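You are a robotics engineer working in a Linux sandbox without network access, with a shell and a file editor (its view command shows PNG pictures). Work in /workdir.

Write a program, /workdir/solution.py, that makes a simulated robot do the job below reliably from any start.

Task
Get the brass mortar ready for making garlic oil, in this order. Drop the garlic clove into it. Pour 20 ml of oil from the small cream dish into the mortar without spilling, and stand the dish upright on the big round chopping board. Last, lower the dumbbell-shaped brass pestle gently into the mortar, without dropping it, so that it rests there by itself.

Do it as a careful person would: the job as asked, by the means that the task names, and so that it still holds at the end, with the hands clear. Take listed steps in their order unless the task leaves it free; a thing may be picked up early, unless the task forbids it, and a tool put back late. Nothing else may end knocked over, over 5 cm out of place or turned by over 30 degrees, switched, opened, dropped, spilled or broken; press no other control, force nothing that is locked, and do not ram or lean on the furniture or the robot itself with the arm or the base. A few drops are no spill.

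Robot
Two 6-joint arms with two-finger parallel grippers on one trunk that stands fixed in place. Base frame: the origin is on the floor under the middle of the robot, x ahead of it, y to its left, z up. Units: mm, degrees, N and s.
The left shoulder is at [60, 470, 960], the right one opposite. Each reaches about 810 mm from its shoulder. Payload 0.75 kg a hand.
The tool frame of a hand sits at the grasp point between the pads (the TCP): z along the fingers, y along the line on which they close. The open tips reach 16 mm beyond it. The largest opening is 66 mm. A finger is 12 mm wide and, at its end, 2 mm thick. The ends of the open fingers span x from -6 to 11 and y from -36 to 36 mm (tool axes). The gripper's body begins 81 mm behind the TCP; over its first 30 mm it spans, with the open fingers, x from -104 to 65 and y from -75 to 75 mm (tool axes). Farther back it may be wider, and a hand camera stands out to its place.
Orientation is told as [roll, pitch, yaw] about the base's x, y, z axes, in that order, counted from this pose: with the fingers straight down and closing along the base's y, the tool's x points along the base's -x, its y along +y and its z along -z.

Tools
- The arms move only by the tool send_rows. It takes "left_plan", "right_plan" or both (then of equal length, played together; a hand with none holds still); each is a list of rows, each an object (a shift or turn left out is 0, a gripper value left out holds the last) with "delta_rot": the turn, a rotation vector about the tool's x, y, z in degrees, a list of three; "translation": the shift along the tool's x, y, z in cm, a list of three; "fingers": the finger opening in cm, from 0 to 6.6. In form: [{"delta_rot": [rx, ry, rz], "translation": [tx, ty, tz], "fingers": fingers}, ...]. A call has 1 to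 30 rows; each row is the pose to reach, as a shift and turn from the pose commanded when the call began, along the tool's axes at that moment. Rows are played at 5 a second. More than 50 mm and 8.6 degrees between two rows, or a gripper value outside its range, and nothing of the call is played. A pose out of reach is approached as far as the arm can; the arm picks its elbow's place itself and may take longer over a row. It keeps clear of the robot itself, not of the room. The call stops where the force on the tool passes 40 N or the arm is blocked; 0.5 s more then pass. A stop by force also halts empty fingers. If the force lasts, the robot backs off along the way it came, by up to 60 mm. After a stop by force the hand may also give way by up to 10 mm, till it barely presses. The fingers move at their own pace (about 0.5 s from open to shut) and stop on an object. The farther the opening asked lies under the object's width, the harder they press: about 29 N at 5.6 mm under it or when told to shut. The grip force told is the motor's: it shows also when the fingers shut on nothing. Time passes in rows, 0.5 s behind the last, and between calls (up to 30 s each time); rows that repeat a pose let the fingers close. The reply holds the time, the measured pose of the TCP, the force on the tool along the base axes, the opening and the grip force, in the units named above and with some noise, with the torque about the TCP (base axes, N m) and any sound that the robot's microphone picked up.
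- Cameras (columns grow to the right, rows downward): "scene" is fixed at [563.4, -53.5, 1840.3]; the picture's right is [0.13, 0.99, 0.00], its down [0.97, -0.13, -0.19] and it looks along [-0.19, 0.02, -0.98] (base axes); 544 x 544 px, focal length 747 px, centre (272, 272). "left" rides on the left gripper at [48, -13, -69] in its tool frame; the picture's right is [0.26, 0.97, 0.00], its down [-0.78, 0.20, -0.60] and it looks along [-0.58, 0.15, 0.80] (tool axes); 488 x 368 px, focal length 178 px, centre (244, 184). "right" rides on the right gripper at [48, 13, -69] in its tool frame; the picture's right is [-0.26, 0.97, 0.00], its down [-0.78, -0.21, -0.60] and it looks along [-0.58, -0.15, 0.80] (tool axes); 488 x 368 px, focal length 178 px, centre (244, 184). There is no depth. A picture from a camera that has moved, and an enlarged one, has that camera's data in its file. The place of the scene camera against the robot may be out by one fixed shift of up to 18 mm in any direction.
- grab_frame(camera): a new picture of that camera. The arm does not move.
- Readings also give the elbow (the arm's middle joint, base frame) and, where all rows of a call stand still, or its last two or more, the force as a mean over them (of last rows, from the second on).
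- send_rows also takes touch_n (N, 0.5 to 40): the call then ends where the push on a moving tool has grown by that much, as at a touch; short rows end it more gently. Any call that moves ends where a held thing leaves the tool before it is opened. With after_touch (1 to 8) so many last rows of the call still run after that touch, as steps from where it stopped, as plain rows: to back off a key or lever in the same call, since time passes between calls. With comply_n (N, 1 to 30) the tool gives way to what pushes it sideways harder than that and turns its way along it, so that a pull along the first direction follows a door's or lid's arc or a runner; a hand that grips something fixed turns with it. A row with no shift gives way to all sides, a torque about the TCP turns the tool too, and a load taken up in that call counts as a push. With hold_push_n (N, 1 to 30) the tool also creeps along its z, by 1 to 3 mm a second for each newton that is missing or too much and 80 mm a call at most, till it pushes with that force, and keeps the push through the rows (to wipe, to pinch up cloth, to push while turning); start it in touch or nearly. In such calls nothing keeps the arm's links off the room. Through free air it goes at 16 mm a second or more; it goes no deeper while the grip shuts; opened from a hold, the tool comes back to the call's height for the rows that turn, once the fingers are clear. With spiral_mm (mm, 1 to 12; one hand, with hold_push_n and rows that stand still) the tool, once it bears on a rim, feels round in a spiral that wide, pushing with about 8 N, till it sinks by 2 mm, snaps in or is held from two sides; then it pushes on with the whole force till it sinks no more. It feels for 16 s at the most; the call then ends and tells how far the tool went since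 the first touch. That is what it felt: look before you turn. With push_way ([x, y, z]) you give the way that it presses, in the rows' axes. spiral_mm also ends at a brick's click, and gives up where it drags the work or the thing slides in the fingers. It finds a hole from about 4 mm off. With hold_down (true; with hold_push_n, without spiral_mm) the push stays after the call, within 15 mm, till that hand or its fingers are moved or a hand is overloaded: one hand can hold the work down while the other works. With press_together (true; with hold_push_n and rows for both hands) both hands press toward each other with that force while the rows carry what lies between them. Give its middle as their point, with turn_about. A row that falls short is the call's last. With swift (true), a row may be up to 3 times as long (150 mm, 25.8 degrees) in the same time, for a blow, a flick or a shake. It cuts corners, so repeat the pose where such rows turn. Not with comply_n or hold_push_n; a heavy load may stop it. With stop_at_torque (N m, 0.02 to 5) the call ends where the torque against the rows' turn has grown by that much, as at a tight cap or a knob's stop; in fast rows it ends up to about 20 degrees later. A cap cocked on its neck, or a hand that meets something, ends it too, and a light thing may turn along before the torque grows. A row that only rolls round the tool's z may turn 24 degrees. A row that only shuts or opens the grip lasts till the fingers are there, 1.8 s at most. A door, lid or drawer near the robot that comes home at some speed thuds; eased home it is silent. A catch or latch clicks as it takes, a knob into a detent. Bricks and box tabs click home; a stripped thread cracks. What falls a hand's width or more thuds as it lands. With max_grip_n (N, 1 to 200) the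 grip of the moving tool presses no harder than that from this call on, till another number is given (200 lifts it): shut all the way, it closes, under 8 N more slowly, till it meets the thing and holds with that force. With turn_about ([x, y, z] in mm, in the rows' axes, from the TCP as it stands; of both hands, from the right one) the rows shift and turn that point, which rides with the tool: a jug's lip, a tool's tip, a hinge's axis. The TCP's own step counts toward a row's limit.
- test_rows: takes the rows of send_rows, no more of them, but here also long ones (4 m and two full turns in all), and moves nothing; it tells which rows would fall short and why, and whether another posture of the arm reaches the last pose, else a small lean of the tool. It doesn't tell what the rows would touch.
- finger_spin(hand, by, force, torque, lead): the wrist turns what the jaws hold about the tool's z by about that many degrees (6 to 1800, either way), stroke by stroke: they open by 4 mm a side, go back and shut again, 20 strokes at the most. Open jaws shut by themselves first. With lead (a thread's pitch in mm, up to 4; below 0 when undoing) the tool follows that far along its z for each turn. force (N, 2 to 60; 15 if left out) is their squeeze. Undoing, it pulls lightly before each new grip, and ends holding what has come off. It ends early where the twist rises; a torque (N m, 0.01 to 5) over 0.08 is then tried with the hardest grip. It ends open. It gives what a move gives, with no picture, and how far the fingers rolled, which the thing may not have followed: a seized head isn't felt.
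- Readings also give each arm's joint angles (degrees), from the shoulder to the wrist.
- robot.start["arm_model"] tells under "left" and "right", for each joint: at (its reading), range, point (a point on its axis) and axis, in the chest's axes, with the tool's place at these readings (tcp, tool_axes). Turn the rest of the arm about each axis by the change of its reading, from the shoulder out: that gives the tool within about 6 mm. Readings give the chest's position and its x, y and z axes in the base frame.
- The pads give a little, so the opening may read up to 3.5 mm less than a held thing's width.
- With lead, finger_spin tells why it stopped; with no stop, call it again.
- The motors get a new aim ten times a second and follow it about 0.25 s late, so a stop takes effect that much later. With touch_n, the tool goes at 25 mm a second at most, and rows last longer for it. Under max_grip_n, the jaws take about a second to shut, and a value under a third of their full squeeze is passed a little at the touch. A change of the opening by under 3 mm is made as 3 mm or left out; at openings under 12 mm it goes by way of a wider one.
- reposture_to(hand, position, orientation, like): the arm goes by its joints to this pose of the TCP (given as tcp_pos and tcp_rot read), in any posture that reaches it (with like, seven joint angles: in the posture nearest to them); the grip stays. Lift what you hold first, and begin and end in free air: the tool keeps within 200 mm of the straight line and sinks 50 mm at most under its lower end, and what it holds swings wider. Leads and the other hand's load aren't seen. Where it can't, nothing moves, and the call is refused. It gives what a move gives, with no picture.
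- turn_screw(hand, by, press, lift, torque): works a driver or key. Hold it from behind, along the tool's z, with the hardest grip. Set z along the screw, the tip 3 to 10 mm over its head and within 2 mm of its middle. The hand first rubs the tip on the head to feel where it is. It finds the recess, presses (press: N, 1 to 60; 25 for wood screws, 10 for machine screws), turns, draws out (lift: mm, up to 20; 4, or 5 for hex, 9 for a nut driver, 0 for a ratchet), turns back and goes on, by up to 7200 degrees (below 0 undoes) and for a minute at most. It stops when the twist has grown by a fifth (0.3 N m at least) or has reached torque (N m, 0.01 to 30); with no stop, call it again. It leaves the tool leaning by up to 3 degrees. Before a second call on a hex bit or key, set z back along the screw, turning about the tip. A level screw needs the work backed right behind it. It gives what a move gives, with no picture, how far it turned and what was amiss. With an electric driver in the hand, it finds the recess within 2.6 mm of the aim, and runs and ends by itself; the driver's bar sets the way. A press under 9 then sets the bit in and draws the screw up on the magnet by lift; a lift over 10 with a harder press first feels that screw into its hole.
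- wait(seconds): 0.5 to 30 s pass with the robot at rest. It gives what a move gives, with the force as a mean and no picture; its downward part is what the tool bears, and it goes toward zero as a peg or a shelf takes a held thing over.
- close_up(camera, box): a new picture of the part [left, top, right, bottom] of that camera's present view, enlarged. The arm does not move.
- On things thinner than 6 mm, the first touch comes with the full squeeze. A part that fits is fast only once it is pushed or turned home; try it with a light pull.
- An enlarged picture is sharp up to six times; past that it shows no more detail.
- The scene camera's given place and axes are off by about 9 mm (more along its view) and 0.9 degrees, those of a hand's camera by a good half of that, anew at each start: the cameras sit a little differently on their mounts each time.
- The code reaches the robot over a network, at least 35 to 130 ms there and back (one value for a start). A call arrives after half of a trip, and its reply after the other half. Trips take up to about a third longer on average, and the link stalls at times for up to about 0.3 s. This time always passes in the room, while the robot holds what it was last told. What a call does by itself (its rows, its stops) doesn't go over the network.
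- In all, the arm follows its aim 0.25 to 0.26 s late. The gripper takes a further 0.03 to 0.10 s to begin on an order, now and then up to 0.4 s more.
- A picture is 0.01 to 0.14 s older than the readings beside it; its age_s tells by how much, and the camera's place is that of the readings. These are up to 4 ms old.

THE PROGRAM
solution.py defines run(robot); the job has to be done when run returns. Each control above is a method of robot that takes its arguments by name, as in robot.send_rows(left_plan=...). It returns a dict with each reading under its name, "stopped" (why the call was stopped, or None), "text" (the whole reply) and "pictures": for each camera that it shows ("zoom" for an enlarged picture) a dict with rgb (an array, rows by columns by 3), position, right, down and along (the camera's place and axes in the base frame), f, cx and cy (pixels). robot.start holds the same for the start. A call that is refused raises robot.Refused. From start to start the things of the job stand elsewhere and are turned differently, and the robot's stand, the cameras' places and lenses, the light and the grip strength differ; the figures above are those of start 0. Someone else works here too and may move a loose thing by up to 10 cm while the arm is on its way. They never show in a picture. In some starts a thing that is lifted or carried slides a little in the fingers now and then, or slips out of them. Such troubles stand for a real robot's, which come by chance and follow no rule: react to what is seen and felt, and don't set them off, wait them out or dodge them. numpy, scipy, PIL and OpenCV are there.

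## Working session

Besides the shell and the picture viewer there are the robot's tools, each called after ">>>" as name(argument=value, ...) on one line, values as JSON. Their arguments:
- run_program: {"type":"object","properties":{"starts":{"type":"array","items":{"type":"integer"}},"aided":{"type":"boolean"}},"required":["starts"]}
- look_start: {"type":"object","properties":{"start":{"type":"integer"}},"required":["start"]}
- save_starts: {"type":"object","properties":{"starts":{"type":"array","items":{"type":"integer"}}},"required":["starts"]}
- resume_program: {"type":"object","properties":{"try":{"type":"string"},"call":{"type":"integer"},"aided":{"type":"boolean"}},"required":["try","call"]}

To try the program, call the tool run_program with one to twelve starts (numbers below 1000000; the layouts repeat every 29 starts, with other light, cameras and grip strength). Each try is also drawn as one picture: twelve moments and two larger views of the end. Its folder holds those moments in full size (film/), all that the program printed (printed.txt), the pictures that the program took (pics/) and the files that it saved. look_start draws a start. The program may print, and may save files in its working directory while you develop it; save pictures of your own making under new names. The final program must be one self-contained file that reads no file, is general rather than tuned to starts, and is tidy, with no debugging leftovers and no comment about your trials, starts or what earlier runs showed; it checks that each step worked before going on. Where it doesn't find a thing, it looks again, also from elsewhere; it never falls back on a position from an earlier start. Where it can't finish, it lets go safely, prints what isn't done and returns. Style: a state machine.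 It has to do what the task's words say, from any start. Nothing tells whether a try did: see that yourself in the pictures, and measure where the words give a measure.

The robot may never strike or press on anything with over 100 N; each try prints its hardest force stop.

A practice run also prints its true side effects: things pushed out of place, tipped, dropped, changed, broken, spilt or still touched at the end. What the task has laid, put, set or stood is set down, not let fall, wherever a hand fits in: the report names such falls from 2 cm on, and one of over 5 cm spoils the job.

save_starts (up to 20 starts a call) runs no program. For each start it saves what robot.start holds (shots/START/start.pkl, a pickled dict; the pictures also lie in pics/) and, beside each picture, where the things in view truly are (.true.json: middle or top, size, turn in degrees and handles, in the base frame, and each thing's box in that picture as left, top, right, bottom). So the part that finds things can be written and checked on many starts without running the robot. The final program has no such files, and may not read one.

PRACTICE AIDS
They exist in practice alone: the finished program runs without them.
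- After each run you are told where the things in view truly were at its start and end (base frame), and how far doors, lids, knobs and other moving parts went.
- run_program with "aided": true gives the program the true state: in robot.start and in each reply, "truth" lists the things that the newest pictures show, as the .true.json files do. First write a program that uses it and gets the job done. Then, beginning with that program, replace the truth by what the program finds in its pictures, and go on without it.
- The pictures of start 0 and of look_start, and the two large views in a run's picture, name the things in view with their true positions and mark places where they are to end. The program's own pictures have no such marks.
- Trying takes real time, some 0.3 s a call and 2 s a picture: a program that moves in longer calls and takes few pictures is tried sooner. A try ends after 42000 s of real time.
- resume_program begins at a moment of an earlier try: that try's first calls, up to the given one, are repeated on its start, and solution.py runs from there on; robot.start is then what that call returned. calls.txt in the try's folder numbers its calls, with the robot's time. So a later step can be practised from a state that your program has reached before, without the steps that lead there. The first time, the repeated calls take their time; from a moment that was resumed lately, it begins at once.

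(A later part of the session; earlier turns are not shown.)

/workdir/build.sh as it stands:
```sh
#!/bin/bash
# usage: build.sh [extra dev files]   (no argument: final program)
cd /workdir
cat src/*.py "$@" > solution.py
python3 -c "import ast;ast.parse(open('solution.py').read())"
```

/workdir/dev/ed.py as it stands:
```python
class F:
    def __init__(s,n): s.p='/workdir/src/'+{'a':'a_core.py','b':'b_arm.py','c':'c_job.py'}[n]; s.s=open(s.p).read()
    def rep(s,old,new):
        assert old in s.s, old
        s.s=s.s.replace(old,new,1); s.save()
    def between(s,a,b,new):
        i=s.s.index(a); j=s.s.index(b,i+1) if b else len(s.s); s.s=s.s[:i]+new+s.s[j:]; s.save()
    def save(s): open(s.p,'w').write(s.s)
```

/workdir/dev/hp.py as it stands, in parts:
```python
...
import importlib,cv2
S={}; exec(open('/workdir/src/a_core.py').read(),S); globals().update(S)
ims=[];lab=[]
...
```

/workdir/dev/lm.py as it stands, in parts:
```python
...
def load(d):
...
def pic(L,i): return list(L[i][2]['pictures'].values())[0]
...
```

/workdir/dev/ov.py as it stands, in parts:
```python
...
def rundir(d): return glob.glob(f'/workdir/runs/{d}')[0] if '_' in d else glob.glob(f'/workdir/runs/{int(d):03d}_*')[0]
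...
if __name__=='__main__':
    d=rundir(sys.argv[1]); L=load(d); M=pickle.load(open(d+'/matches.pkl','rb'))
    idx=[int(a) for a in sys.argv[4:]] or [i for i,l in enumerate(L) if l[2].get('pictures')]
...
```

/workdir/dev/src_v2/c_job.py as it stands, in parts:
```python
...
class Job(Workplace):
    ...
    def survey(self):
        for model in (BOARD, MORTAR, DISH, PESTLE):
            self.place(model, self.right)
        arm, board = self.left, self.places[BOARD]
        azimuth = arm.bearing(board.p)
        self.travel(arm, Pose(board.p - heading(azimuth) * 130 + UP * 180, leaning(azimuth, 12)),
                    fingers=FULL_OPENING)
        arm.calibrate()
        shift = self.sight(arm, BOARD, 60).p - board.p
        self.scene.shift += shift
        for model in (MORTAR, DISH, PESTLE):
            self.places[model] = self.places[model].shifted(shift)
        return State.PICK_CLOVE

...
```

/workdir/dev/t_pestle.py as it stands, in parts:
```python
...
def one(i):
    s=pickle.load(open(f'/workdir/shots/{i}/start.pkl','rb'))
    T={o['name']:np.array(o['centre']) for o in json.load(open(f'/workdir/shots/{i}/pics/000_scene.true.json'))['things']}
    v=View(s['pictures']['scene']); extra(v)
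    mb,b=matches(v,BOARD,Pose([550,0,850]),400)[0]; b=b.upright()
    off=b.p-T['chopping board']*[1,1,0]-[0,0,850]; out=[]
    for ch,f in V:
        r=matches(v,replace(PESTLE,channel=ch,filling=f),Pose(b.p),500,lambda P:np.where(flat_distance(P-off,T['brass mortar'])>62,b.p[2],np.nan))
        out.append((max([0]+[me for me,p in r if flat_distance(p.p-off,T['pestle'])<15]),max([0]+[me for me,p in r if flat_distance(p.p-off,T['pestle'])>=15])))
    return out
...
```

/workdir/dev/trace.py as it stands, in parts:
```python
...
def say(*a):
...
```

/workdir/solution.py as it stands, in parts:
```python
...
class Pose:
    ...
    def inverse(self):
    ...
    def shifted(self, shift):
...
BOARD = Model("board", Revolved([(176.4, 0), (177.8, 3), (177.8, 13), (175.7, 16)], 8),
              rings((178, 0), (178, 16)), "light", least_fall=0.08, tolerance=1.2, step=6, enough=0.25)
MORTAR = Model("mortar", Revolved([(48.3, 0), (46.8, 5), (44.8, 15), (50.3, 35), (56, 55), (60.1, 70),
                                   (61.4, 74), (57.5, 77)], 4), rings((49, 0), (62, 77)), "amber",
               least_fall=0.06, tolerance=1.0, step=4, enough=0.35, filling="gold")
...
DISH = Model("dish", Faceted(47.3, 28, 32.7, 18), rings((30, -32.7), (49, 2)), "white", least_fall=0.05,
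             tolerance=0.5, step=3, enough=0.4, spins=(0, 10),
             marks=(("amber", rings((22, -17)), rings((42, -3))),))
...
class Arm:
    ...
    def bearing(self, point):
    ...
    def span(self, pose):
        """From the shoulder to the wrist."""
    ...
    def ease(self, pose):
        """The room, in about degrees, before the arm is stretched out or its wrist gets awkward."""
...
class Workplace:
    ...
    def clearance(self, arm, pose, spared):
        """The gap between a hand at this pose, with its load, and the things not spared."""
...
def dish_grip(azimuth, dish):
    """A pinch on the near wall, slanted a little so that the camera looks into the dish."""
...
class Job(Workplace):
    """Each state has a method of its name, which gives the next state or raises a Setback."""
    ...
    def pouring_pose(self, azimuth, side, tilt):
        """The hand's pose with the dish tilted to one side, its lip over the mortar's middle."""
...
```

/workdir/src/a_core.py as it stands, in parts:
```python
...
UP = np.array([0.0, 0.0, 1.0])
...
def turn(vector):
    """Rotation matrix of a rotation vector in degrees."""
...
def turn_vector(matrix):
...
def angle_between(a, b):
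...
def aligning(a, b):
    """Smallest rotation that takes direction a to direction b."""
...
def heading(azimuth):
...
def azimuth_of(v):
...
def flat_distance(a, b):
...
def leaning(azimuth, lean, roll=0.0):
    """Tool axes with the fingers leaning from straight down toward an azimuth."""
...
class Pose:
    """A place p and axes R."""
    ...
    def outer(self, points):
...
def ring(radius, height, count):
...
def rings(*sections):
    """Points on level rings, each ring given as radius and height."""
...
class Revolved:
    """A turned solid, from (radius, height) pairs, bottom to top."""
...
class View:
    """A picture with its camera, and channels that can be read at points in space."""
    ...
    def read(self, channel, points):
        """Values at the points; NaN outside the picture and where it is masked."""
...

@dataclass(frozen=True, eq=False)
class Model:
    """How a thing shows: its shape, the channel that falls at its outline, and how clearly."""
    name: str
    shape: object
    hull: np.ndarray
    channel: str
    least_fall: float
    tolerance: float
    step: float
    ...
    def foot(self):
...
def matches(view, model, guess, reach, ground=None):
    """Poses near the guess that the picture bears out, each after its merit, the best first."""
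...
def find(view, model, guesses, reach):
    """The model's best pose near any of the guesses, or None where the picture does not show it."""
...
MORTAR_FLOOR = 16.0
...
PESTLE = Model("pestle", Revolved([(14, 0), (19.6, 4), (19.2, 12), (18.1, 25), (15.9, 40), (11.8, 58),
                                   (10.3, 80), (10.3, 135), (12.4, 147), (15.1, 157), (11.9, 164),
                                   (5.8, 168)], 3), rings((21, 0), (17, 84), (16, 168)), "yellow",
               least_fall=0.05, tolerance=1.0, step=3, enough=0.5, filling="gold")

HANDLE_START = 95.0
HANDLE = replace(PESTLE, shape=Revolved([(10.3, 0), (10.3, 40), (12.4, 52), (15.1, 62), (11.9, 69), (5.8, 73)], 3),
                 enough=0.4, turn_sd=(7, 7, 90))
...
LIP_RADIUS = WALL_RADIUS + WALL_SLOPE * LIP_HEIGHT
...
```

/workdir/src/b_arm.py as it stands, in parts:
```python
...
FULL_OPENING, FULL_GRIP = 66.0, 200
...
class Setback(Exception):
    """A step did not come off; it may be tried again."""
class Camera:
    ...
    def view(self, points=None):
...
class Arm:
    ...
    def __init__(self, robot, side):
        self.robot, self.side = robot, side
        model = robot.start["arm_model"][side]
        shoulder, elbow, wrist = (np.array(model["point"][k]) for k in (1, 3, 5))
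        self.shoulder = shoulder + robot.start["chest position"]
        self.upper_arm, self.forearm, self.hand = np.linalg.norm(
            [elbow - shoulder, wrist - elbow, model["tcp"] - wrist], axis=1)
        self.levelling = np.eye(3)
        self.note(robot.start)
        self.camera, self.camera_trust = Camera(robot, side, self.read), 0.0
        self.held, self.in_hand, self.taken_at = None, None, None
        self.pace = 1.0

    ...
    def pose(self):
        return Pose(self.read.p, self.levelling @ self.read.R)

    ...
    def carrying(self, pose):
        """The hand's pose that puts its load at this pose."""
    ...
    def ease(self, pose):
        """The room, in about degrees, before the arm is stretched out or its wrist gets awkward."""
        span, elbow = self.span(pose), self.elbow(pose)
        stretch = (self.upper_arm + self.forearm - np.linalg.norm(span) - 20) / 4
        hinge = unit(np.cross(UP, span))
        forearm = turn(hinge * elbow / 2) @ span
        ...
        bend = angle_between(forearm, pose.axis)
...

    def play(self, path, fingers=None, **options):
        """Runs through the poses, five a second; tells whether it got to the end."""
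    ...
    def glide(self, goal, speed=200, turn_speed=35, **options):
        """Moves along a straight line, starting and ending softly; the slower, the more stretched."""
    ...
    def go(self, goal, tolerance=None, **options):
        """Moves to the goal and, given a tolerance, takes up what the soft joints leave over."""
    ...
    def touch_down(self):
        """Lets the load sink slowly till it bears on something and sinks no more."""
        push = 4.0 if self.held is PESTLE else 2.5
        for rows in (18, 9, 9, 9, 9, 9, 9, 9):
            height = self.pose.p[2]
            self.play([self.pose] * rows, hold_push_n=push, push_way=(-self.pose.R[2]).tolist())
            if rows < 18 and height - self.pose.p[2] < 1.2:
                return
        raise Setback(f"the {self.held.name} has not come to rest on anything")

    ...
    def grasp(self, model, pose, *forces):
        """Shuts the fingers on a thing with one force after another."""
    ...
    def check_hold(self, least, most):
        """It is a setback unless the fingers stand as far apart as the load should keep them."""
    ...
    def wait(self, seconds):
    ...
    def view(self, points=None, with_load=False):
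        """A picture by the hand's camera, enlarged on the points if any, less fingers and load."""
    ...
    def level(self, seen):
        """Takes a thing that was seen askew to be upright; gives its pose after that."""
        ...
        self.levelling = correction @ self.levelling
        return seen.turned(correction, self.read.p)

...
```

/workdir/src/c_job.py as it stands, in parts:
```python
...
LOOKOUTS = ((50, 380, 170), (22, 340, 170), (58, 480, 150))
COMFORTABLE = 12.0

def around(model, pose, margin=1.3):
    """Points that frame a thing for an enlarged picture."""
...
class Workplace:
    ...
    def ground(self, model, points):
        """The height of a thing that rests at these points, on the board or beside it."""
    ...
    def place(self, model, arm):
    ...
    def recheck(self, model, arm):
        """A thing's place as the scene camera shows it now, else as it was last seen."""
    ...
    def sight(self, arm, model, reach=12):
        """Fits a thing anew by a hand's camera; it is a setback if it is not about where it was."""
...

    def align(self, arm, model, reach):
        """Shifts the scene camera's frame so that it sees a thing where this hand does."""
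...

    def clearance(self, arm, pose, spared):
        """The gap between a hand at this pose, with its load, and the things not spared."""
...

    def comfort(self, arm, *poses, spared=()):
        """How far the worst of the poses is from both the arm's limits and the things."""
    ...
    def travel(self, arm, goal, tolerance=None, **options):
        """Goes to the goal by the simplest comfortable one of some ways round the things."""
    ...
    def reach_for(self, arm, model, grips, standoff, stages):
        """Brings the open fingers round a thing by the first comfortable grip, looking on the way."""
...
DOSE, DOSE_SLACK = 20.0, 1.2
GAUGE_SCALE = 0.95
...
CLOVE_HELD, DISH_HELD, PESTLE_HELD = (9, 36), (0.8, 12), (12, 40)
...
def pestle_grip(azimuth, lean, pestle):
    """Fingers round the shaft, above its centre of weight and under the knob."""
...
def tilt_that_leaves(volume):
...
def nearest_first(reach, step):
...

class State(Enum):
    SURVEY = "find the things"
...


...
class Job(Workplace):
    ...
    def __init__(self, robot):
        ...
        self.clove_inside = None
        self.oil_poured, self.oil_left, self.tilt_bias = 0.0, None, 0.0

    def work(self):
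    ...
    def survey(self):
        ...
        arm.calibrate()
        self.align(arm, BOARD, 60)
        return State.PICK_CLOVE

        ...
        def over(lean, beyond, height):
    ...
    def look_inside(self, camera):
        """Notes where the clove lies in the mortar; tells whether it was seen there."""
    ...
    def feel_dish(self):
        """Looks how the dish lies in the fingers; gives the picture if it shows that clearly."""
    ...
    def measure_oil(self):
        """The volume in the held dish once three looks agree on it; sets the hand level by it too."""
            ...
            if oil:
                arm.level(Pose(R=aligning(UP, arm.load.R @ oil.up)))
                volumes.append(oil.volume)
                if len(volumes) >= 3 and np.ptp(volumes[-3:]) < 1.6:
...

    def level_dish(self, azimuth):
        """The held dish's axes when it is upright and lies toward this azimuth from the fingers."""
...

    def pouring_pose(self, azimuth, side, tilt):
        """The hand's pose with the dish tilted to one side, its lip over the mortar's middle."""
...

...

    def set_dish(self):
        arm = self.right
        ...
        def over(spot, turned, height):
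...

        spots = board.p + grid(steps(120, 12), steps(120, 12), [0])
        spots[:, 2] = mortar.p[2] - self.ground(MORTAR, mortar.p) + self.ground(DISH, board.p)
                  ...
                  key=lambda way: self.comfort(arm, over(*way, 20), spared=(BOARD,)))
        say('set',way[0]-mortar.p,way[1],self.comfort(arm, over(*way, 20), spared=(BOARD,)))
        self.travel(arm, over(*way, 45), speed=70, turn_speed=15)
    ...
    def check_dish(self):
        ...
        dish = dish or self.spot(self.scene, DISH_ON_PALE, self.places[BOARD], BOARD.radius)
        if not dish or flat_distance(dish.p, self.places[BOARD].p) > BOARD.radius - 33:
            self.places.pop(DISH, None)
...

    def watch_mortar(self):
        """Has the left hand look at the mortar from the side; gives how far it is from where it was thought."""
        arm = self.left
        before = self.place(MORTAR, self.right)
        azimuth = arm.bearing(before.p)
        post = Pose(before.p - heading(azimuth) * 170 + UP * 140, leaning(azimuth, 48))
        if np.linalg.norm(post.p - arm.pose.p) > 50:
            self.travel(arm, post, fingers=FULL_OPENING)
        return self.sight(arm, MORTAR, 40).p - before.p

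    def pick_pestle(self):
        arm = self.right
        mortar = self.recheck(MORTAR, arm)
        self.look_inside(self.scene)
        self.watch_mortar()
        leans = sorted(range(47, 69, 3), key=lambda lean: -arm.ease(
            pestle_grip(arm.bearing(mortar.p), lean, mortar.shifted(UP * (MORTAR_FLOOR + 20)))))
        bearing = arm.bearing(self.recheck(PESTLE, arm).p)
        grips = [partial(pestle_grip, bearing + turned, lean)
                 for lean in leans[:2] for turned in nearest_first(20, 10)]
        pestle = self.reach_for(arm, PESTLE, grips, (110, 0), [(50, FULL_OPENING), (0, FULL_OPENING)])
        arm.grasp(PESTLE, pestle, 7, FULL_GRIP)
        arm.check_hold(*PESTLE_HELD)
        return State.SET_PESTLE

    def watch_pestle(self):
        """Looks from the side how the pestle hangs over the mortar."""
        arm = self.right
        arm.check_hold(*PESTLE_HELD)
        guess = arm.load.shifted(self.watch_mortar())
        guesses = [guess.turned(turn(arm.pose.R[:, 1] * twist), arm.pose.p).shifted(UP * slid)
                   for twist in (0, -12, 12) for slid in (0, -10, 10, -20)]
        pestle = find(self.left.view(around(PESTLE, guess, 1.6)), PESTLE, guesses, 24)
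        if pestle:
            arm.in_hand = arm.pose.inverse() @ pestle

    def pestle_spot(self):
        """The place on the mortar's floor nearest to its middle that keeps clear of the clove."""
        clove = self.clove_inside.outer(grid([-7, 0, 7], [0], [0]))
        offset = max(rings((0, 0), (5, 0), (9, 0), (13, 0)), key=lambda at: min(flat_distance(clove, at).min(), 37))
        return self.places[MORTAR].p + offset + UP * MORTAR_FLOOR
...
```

View /workdir/dev/m.png

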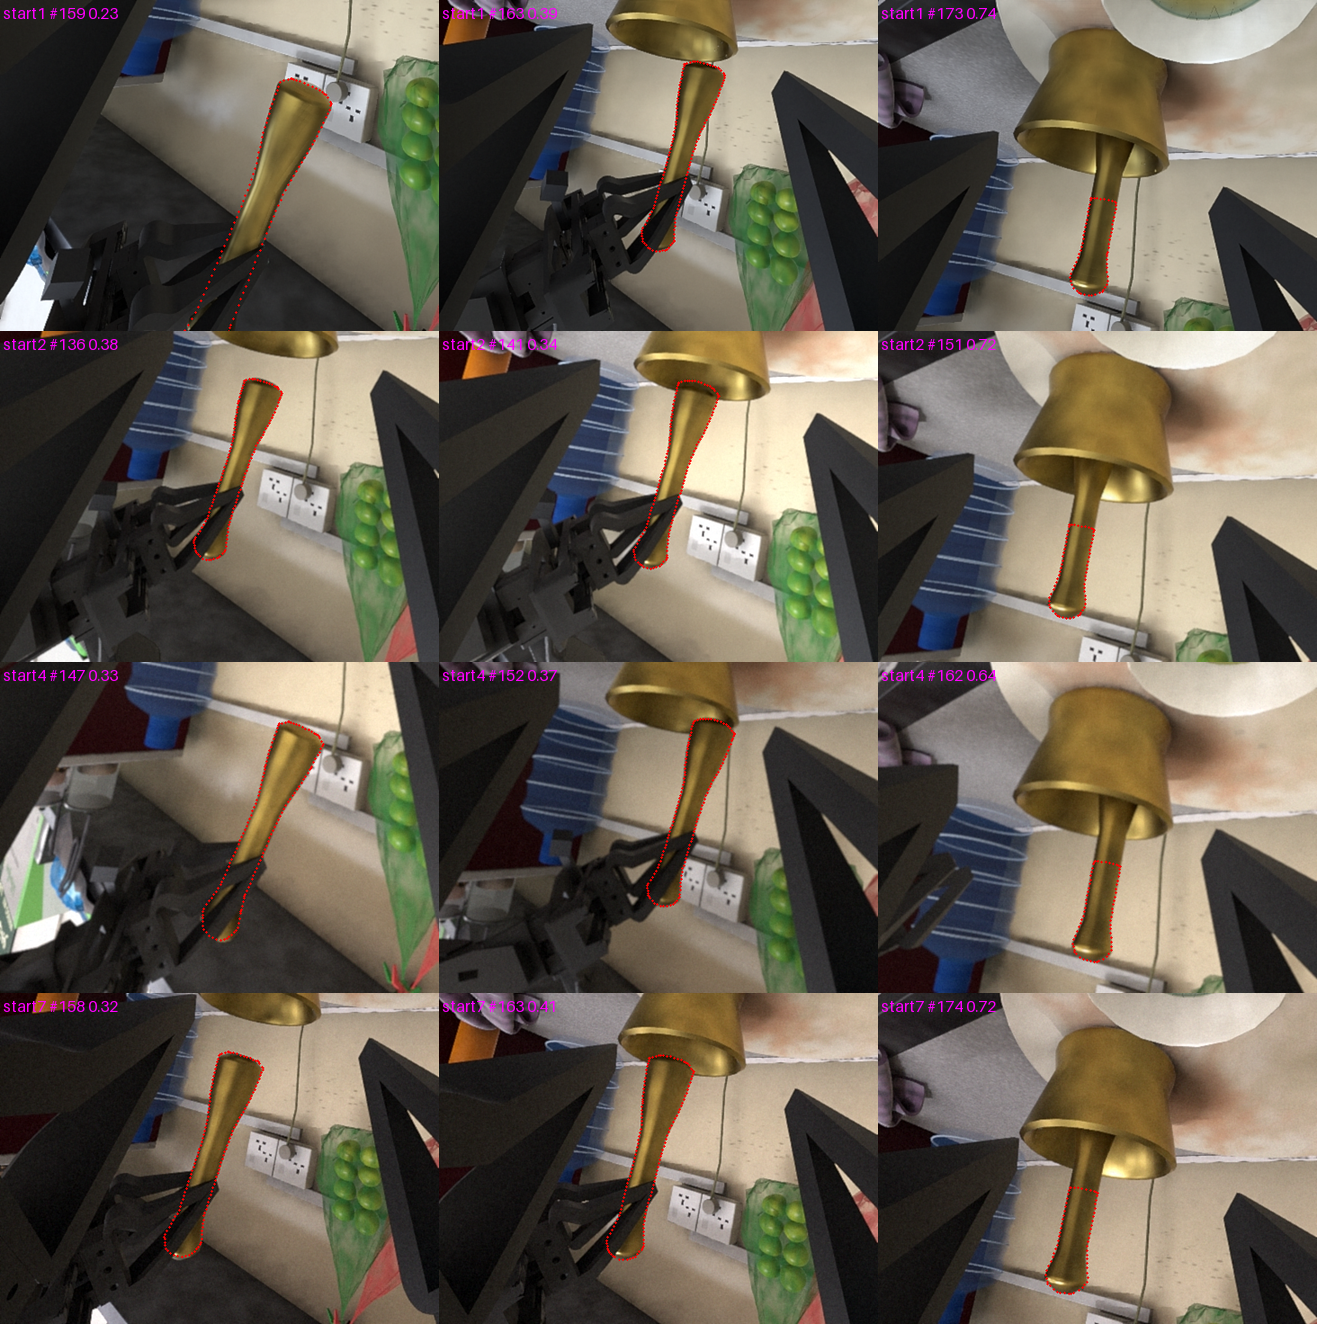

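```bash
cd /workdir/dev; cat > hp2.py <<'E'
import sys,pickle,numpy as np
from lm import load,pic,sheet
from ov import rundir
exec(open('/workdir/src/a_core.py').read())
def mkview(L,m):
    v=View(pic(L,m['i'])); v.eye=m['eye']; v.axes=m['axes']; return v
prof=[tuple(p) for p in PESTLE.shape.profile]
HEAD=replace(PESTLE,shape=Revolved(prof[:7]+[(10.3,92)],3))
HEAD2=replace(HEAD,turn_sd=(2,2,90))
for r in sys.argv[1:]:
    d=rundir(r); L=load(d); M=pickle.load(open(d+'/matches.pkl','rb')); T={}
    for m in M:
        for t in L[m['i']][2].get('truth') or []: T[t['name']]=t
        if L[m['i']][1].get('camera')!='left': continue
        if m['name']=='mortar': mort=Pose(*m['pose'])
        if m['name']=='pestle' and m['reach']==24:
            v=mkview(L,m); g=Pose(*m['guess']); t=T['pestle']; c=np.array(t['centre']); b=azimuth_of(c-[60,-470,0]); tl=math.radians(t['tilt'])
            ax=UP*math.cos(tl)-heading(b)*math.sin(tl); foot=c-84*ax-(np.array(T['brass mortar']['centre'])-[0,0,39])
            F=np.array([heading(b),heading(b+90),UP]); out=f"{r[4:]} #{m['i']} true tilt {t['tilt']} h {foot[2]:.0f}"
            for mod in (PESTLE,HEAD,HEAD2):
                me,p=max(matches(v,mod,g,24),key=lambda e:e[0])
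                out+=f" | {me:.2f} d{(F@(p.p-mort.p-foot)).round(0).astype(int).tolist()} t{np.degrees(F[:2]@(p.axis-ax)).round(0).astype(int).tolist()}"
            print(out)
E
python3 hp2.py 016_start1 016_start2 016_start4 016_start5 016_start7
```

```text
Traceback (most recent call last):
  File "/workdir/dev/hp2.py", line 21, in <module>
    me,p=max(matches(v,mod,g,24),key=lambda e:e[0])
         ~~~^^^^^^^^^^^^^^^^^^^^^^^^^^^^^^^^^^^^^^^
ValueError: max() iterable argument is empty
```

```bash
cd /workdir/dev; sed -i 's/me,p=max(matches(v,mod,g,24),key=lambda e:e\[0\])/me,p=max(matches(v,mod,g,24),key=lambda e:e[0],default=(0,g))/' hp2.py; python3 hp2.py 016_start1 016_start2 016_start4 016_start5 016_start7
```

```text
start1 #159 true tilt 12 h 206 | 0.23 d[1, -1, 3] t[-4, 14] | 0.00 d[2, -7, -1] t[-10, 3] | 0.00 d[2, -7, -1] t[-10, 3]
start1 #163 true tilt 6 h 91 | 0.39 d[-2, 7, 1] t[1, -2] | 0.15 d[-9, 35, -14] t[1, 0] | 0.15 d[-9, 36, -14] t[2, 0]
start2 #136 true tilt 8 h 114 | 0.38 d[-1, 0, 4] t[0, 0] | 0.83 d[-1, 0, 4] t[0, 2] | 0.83 d[-1, 0, 4] t[0, 3]
start2 #141 true tilt 5 h 79 | 0.34 d[-2, 14, -2] t[0, -2] | 0.69 d[-2, 14, -2] t[0, -2] | 0.66 d[-3, 15, -1] t[1, -2]
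start4 #147 true tilt 14 h 188 | 0.33 d[-1, 6, 2] t[1, -2] | 0.77 d[-1, 7, 2] t[1, -3] | 0.78 d[-1, 6, 2] t[1, -2]
start4 #152 true tilt 7 h 77 | 0.37 d[2, 3, 1] t[0, -1] | 0.70 d[1, 4, 1] t[2, -2] | 0.51 d[0, 5, 2] t[2, -2]
start5 #155 true tilt 7 h 121 | 0.31 d[-2, 4, 4] t[0, 0] | 0.82 d[-2, 3, 4] t[0, 2] | 0.85 d[-2, 4, 4] t[0, 1]
start5 #160 true tilt 4 h 80 | 0.32 d[-2, 14, -1] t[0, -2] | 0.64 d[-2, 14, -1] t[0, -2] | 0.66 d[-2, 15, -1] t[0, -1]
start7 #158 true tilt 7 h 132 | 0.32 d[0, 7, 2] t[0, -2] | 0.38 d[8, -92, -8] t[1, -4] | 0.40 d[8, -91, -8] t[1, -3]
start7 #163 true tilt 3 h 88 | 0.41 d[0, 8, 2] t[0, -3] | 0.77 d[0, 7, 2] t[0, 0] | 0.77 d[0, 7, 2] t[0, 0]
```

```bash
cd /workdir/dev; cat > pw.py <<'E'
import sys,pickle,numpy as np
sys.path.insert(0,'/workdir')
from solution import *
class R: Refused=KeyError
r=R(); r.start=pickle.load(open('/workdir/shots/6/start.pkl','rb'))
j=Job(r); arm=j.right
for m in ((545,45),(545,-5),(600,0)):
    j.places={BOARD:Pose([m[0]+40,m[1]+90,850]),MORTAR:Pose([*m,866]),PESTLE:Pose([m[0]+110,m[1]-145,850])}
    d=Pose([500,-100,883]); arm.held=DISH; arm.in_hand=dish_grip(30,d).inverse()@d
    b=arm.bearing(j.places[MORTAR].p); print(m)
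    for side in (90,75,60,45,30,-45,-60,-90):
        row=[]
        for t in range(-45,46,15):
            P=[j.pouring_pose(b+t,side,0).shifted(UP*30),j.pouring_pose(b+t,side,33)]
            row.append('%3d/%3d/%3d/%3d'%(np.linalg.norm(arm.span(P[0])),np.linalg.norm(arm.span(P[1])),min(arm.ease(p) for p in P),min(j.clearance(arm,p,(MORTAR,)) for p in P)))
        print('%4d'%side,'  '.join(row))
E
python3 pw.py; grep -n "^ *#.*r n" ../runs/016_start7/notes.txt | sed -n 12,24p | cut -c1-190
```

```text
(545, 45)
  90 600/670/-21/ 81  591/638/-13/ 76  596/614/ -7/ 67  613/599/ -6/ 52  640/595/-13/ 37  675/604/-22/ 37  714/623/-32/ 27
  75 595/689/-25/ 90  584/660/-18/ 81  586/638/-13/ 67  603/623/ -9/ 52  631/618/-11/ 37  667/623/-20/ 37  708/638/-30/ 27
  60 592/703/-29/ 91  578/679/-23/ 89  578/660/-18/ 76  594/648/-15/ 56  621/643/-14/ 37  658/646/-18/ 37  700/657/-28/ 27
  45 592/712/-31/ 91  575/693/-26/ 91  572/679/-23/ 86  585/670/-21/ 66  612/667/-20/ 43  648/670/-21/ 37  691/680/-26/ 27
  30 595/712/-31/ 91  574/699/-28/ 91  568/691/-26/ 91  579/686/-25/ 67  603/687/-25/ 52  638/693/-26/ 37  681/703/-29/ 30
 -45 635/623/-12/ 91  605/626/-10/ 91  587/639/-13/ 73  582/660/-18/ 38  591/687/-25/ 32  613/717/-32/ 14  645/748/-40/ 10
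 -60 644/600/-14/ 90  615/602/ -7/ 91  596/615/ -7/ 78  589/638/-13/ 43  596/668/-20/ 20  615/702/-29/ 11  645/738/-38/ 10
 -90 659/568/-18/ 91  633/562/-11/ 91  615/571/ -7/ 85  608/593/ -5/ 50  612/626/-10/ 24  627/665/-19/ 14  651/708/-30/  4
(545, -5)
  90 567/637/-12/ 83  559/605/ -5/ 76  563/581/  1/ 67  580/566/  1/ 52  608/562/ -5/ 37  643/570/-14/ 37  682/590/-24/ 27
  75 562/656/-17/ 91  551/628/-10/ 82  554/605/ -4/ 74  571/590/ -1/ 54  599/585/ -3/ 37  635/590/-12/ 37  676/605/-22/ 27
  60 560/670/-21/ 91  546/647/-15/ 91  546/627/-10/ 82  561/615/ -7/ 65  589/610/ -6/ 43  626/613/-10/ 37  668/625/-20/ 27
  45 560/679/-23/ 91  542/660/-18/ 91  540/646/-15/ 91  553/637/-12/ 67  579/634/-12/ 52  616/638/-13/ 37  659/647/-18/ 28
  30 563/680/-23/ 91  542/667/-20/ 91  536/658/-18/ 91  546/654/-17/ 67  571/654/-17/ 52  606/660/-18/ 37  649/671/-21/ 37
 -45 603/590/ -4/ 91  573/593/ -1/ 91  554/606/ -5/ 80  549/627/-10/ 44  559/654/-17/ 33  581/684/-24/ 20  613/715/-32/ 10
 -60 612/567/ -6/ 91  583/568/  0/ 91  564/582/  0/ 81  557/604/ -4/ 49  564/635/-12/ 20  583/669/-20/ 15  612/705/-29/  8
 -90 627/534/-10/ 91  600/528/ -3/ 91  583/537/  0/ 89  575/559/  2/ 57  579/592/ -1/ 28  595/632/-11/ 16  619/674/-22/  2
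(600, 0)
  90 608/678/-23/ 84  599/646/-15/ 77  603/622/ -9/ 72  620/607/ -8/ 52  648/603/-15/ 37  683/612/-24/ 37  722/631/-34/ 27
  75 602/697/-27/ 91  591/668/-20/ 83  594/646/-15/ 77  611/631/-11/ 63  639/626/-13/ 41  675/631/-22/ 37  716/645/-32/ 27
  60 600/711/-31/ 91  586/687/-25/ 91  586/668/-20/ 84  601/656/-17/ 67  629/651/-16/ 51  666/654/-20/ 37  708/665/-30/ 27
  45 600/719/-33/ 91  582/701/-28/ 91  580/686/-25/ 91  593/677/-23/ 67  619/675/-22/ 52  656/678/-23/ 37  699/688/-28/ 37
  30 602/720/-33/ 91  582/707/-30/ 91  576/698/-28/ 91  586/694/-27/ 68  611/695/-27/ 52  646/701/-28/ 37  689/711/-31/ 37
 -45 643/630/-14/ 91  613/634/-12/ 91  595/647/-15/ 83  590/668/-20/ 50  599/694/-27/ 36  621/725/-34/ 22  653/756/-42/ 10
 -60 652/608/-16/ 91  623/610/ -9/ 90  604/623/ -9/ 84  597/645/-15/ 56  604/676/-22/ 24  623/710/-31/ 15  653/746/-40/  8
 -90 667/576/-20/ 91  641/570/-13/ 90  623/579/ -9/ 91  616/601/ -7/ 63  620/634/-12/ 32  635/673/-21/ 19  659/716/-32/  2
70:   #63 r n2 d [-1.8, -1.6, 8.4] -> [533.3, -67.6, 1038.0] [29.6, 11.6, -51.0] F [4.2, 3.0, 6.6] op 4.6 33.0 q [37, 36, 46, 12, 69, 89]  t 80.7
79:   #71 r n8 d [-6.2, -13.8, 22.2] -> [533.9, -67.5, 1002.7] [28.6, -0.3, -50.7] F [5.7, 4.5, 3.5] op 4.6 33.0 q [41, 36, 51, -1, 64, 91]  t 89.2
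81:   #73 r n13 d [2.5, -1.3, 1.3] -> [532.1, -66.2, 992.3] [29.3, -10.3, -50.9] F [14.4, 13.6, 4.3] op 4.6 33.3 q [44, 36, 54, -13, 61, 96]  t 92.7
82:   #74 r n6 d [-0.6, 4.5, -8.0] -> [530.9, -66.0, 997.1] [29.3, -12.3, -50.8] F [-6.3, -7.2, -8.6] op 4.6 32.9 q [45, 36, 54, -15, 62, 96]  t 94.5
83:   #76 r n15 d [-12.2, 16.0, -27.8] -> [533.0, -67.3, 1020.9] [28.9, 11.1, -51.8] F [1.3, 0.9, -8.4] op 4.6 33.2 q [37, 36, 49, 11, 66, 90]  t 100.8
84:   #77 r n3 d [-0.2, 5.6, -10.2] -> [535.1, -69.4, 1032.4] [29.6, 11.1, -51.3] F [-0.2, 0.1, -9.9] op 4.6 33.1 q [37, 36, 47, 12, 68, 89]  t 102.0
93:   #85 r n10 d [-1.6, -14.5, 23.1] -> [534.0, -67.4, 1011.1] [30.1, -3.6, -51.1] F [22.5, 19.1, 5.4] op 4.6 33.6 q [42, 35, 52, -5, 63, 93]  t 111.0
95:   #87 r n12 d [4.6, -6.1, 7.1] -> [530.3, -66.3, 1008.1] [30.4, -13.0, -50.9] F [16.8, 16.3, 5.3] op 4.6 33.4 q [45, 35, 54, -16, 62, 96]  t 114.3
96:   #88 r n6 d [2.9, -2.4, 5.0] -> [529.1, -64.5, 1009.7] [30.8, -15.2, -50.9] F [8.7, 8.8, 2.7] op 4.6 33.2 q [46, 35, 54, -19, 62, 97]  t 116.1
97:   #90 r n17 d [-12.7, 10.8, -17.2] -> [531.0, -69.2, 1026.6] [29.1, 11.6, -51.5] F [-10.2, -7.6, -10.0] op 4.4 32.7 q [37, 35, 49, 12, 66, 89]  t 122.8
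98:   #91 r n2 d [-0.7, 4.4, -4.3] -> [534.0, -70.2, 1034.0] [30.0, 11.5, -50.9] F [-13.2, -8.6, -8.4] op 4.4 33.2 q [37, 35, 48, 12, 67, 89]  t 123.9
107:   #99 r n11 d [-0.6, -13.8, 23.1] -> [533.1, -67.2, 1014.0] [30.4, -4.8, -50.9] F [10.5, 9.7, 6.6] op 4.4 33.1 q [42, 35, 52, -6, 63, 93]  t 133.1
109:   #101 r n14 d [5.2, -6.5, 12.4] -> [530.2, -63.4, 1006.8] [31.2, -15.1, -50.6] F [2.7, 2.5, 4.7] op 4.4 33.0 q [46, 35, 55, -19, 61, 97]  t 136.8
```

```bash
cd /workdir/dev; python3 - <<'E'
from ed import F
a,b,c=F('a'),F('b'),F('c')
a.rep('''HANDLE_START = 95.0
''','''HELD_PESTLE = replace(PESTLE, enough=0.2, shift_sd=(15, 15, 15))

HANDLE_START = 95.0
''')
b.rep('np.linalg.norm(span) - 20) / 4','np.linalg.norm(span) - 12) / 3')
b.rep('''        push = 4.0 if self.held is PESTLE else 2.5
        for rows in (18, 9, 9, 9, 9, 9, 9, 9):
            height = self.pose.p[2]
            self.play([self.pose] * rows, hold_push_n=push, push_way=(-self.pose.R[2]).tolist())
            if rows < 18 and height - self.pose.p[2] < 1.2:
''','''        for rows in [18] + [9] * 10:
            height = self.pose.p[2]
            self.play([self.pose] * rows, hold_push_n=2.3, push_way=(-self.pose.R[2]).tolist())
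            if rows < 18 and height - self.pose.p[2] < 1.0:
''')
b.rep('''        self.levelling = np.eye(3)
''','''        self.levelling, self.shift = np.eye(3), np.zeros(3)
''')
b.rep('return Pose(self.read.p, self.levelling @ self.read.R)','return Pose(self.read.p + self.shift, self.levelling @ self.read.R)')
b.rep('return seen.turned(correction, self.read.p)','return seen.turned(correction, self.pose.p)')
c.between('    def align(self','    def clearance(self','')
c.rep('''        self.align(arm, BOARD, 60)
''','''        shift = self.sight(arm, BOARD, 60).p - board.p
        self.scene.shift += shift
        for model in (MORTAR, DISH, PESTLE):
            self.places[model] = self.places[model].shifted(shift)
''')
c.rep('''        self.oil_poured, self.oil_left, self.tilt_bias = 0.0, None, 0.0
''','''        self.oil_poured, self.oil_left, self.tilt_bias, self.oil_ups = 0.0, None, 0.0, []
''')
c.rep('''                arm.level(Pose(R=aligning(UP, arm.load.R @ oil.up)))
''','''                self.oil_ups.append(arm.read.R @ arm.in_hand.R @ oil.up)
                arm.levelling = aligning(np.mean(self.oil_ups, 0), UP)
''')
c.between('    def pouring_pose(self','    def set_dish(self','''    def pouring_pose(self, way, tilt):
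        """The hand's pose with the dish tilted and its lip over the mortar."""
        arm, mortar = self.right, self.places[MORTAR]
        toward = heading(way.azimuth + way.side)
        dish = Pose(-toward * LIP_RADIUS, self.level_dish(way.azimuth))
        dish = dish.turned(turn(np.cross(UP, toward) * tilt), np.zeros(3))
        lift = MORTAR.top + 14 - dish.outer(DISH.hull)[:, 2].min()
        lip = mortar.p + toward * 4 - heading(arm.bearing(mortar.p)) * way.short + UP * lift
        return arm.carrying(dish.shifted(lip))

    def gauging_pose(self, way):
        """The hand's pose with the dish level and a little clear of where it pours."""
        return self.pouring_pose(replace(way, short=2 * way.short), 0).shifted(UP * 35)

    def tip(self, way, tilt):
        """Tilts the dish till no more runs out and rights it again; gives the tilt reached."""
        arm = self.right
        arm.glide(self.pouring_pose(way, tilt - 12).shifted(UP * 10), speed=40, turn_speed=12)
        self.feel_dish()
        arm.glide(self.pouring_pose(way, tilt - 2), speed=30, turn_speed=6)
        for _ in range(5):
            if angle_between(arm.load.axis, UP) > tilt - 0.25:
                break
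            arm.glide(self.pouring_pose(way, tilt), speed=20, turn_speed=3)
        arm.wait(2)
        reached = angle_between(arm.load.axis, UP)
        arm.glide(self.pouring_pose(way, tilt - 12).shifted(UP * 10), speed=40, turn_speed=12)
        return reached

    def pour(self):
        if self.oil_poured > DOSE - DOSE_SLACK:
            return State.SET_DISH
        arm = self.right
        bearing = arm.bearing(self.place(MORTAR, arm).p)
        ways = [PouringWay(bearing + turned, side, short)
                for short in (0, 7, 14, 21) for side in (90, 75, 105) for turned in nearest_first(40, 5)]
        way = max(ways, key=lambda way: min(FAIR, self.comfort(
            arm, self.gauging_pose(way), self.pouring_pose(way, 10), self.pouring_pose(way, 33), spared=(MORTAR,))))
        say('way',way.azimuth-bearing,way.side,way.short,[round(arm.ease(p),1) for p in (self.gauging_pose(way), self.pouring_pose(way, 10), self.pouring_pose(way, 33))])
        self.travel(arm, self.gauging_pose(way), speed=70, turn_speed=15)
        self.feel_dish()
        self.sight(arm, MORTAR, 30)
        reached, self.oil_ups = None, []
        for _ in range(10):
            arm.go(self.gauging_pose(way), 12, speed=40, turn_speed=12)
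            self.sight(arm, MORTAR)
            before, self.oil_left = self.oil_left, self.measure_oil()
            run_out = 0 if before is None else before - self.oil_left
            self.oil_poured += run_out * GAUGE_SCALE
            say('POURED',self.oil_poured,'left',self.oil_left,'tilt',reached,'bias',self.tilt_bias)
            if self.oil_poured > DOSE - DOSE_SLACK:
                return State.SET_DISH
            if reached:
                self.tilt_bias = reached - tilt_that_leaves(self.oil_left) if run_out > 1 else self.tilt_bias + 0.6
            portion = 0.7 * (DOSE - self.oil_poured) / GAUGE_SCALE
            reached = self.tip(way, tilt_that_leaves(self.oil_left - portion) + self.tilt_bias)
        raise Setback("too little oil has run out")

''')
c.rep('COMFORTABLE = 12.0','COMFORTABLE, FAIR = 12.0, 8.0')
c.rep('''class State(Enum):''','''@dataclass
class PouringWay:
    """Where the hand points, to which side of that the oil runs, and how far short of the middle."""
    azimuth: float
    side: float
    short: float


class State(Enum):''')
c.between('        spots = board.p + grid','        say(\'set\'','''        spots = np.vstack([ring(radius, 0, 72)[0] for radius in (40, 70, 95, 110, 120, 130, 140)]) + board.p
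        spots[:, 2] = mortar.p[2] - self.ground(MORTAR, mortar.p) + self.ground(DISH, board.p)
        spots = spots[flat_distance(spots, mortar.p) > MORTAR.radius + DISH.radius + 10]
        way = max(itertools.product(spots, nearest_first(20, 10)),
                  key=lambda way: min(FAIR, self.comfort(arm, over(*way, 20), spared=(BOARD,))))
''')
c.rep('''flat_distance(dish.p, self.places[BOARD].p) > BOARD.radius - 33''','''flat_distance(dish.p, self.places[BOARD].p) > BOARD.radius - 20''')
c.between('    def watch_mortar(self','    def pestle_spot(self','''    def watch_mortar(self):
        """Has the left hand look at the mortar from the side; gives how far it is from where it was."""
        arm = self.left
        before = self.place(MORTAR, self.right)
        azimuth = arm.bearing(before.p)
        post = Pose(before.p - heading(azimuth) * 170 + UP * 140, leaning(azimuth, 48))
        if np.linalg.norm(post.p - arm.pose.p) > 60:
            self.travel(arm, post, fingers=FULL_OPENING)
        return self.sight(arm, MORTAR, 40).p - before.p

    def pick_pestle(self):
        arm = self.right
        mortar = self.recheck(MORTAR, arm)
        self.look_inside(self.scene)
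        azimuth = arm.bearing(mortar.p)
        leans = sorted(range(47, 69, 3), key=lambda lean: -arm.ease(
            pestle_grip(azimuth, lean, mortar.shifted(UP * (MORTAR_FLOOR + 30)))))
        self.travel(arm, pestle_grip(azimuth, leans[0], mortar.shifted(UP * 45 - heading(azimuth) * 140)),
                    fingers=FULL_OPENING)
        mortar = self.sight(arm, MORTAR, 30)
        self.left.shift -= self.watch_mortar()
        self.places[MORTAR] = mortar
        bearing = arm.bearing(self.recheck(PESTLE, arm).p)
        grips = [partial(pestle_grip, bearing + turned, lean)
                 for lean in leans[:2] for turned in nearest_first(20, 10)]
        pestle = self.reach_for(arm, PESTLE, grips, (110, 0), [(50, FULL_OPENING), (0, FULL_OPENING)])
        arm.grasp(PESTLE, pestle, 7, FULL_GRIP)
        arm.check_hold(*PESTLE_HELD)
        return State.SET_PESTLE

    def watch_pestle(self):
        """Looks from the side how the pestle hangs; between flat pads it cannot have gone sideways."""
        arm = self.right
        arm.check_hold(*PESTLE_HELD)
        self.watch_mortar()
        across = arm.pose.R[:, 1]
        guesses = [arm.load.turned(turn(across * twist), arm.pose.p).shifted(UP * slid)
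                   for twist in (0, -12, 12) for slid in (0, -10, 10, -20)]
        seen = find(self.left.view(around(PESTLE, arm.load, 1.6)), HELD_PESTLE, guesses, 12)
        if seen and abs((seen.p - arm.load.p) @ across) < 25:
            twist = turn_vector(aligning(arm.load.axis, seen.axis)) @ across
            foot = seen.p - across * ((seen.p - arm.load.p) @ across)
            arm.in_hand = arm.pose.inverse() @ Pose(foot, turn(across * twist) @ arm.load.R)

''')
c.rep('rings((0, 0), (5, 0), (9, 0), (13, 0))','rings((0, 0), (4, 0), (8, 0), (12, 0))')
E
cd ..; ./build.sh dev/trace.py
```

```text
(no output)
```

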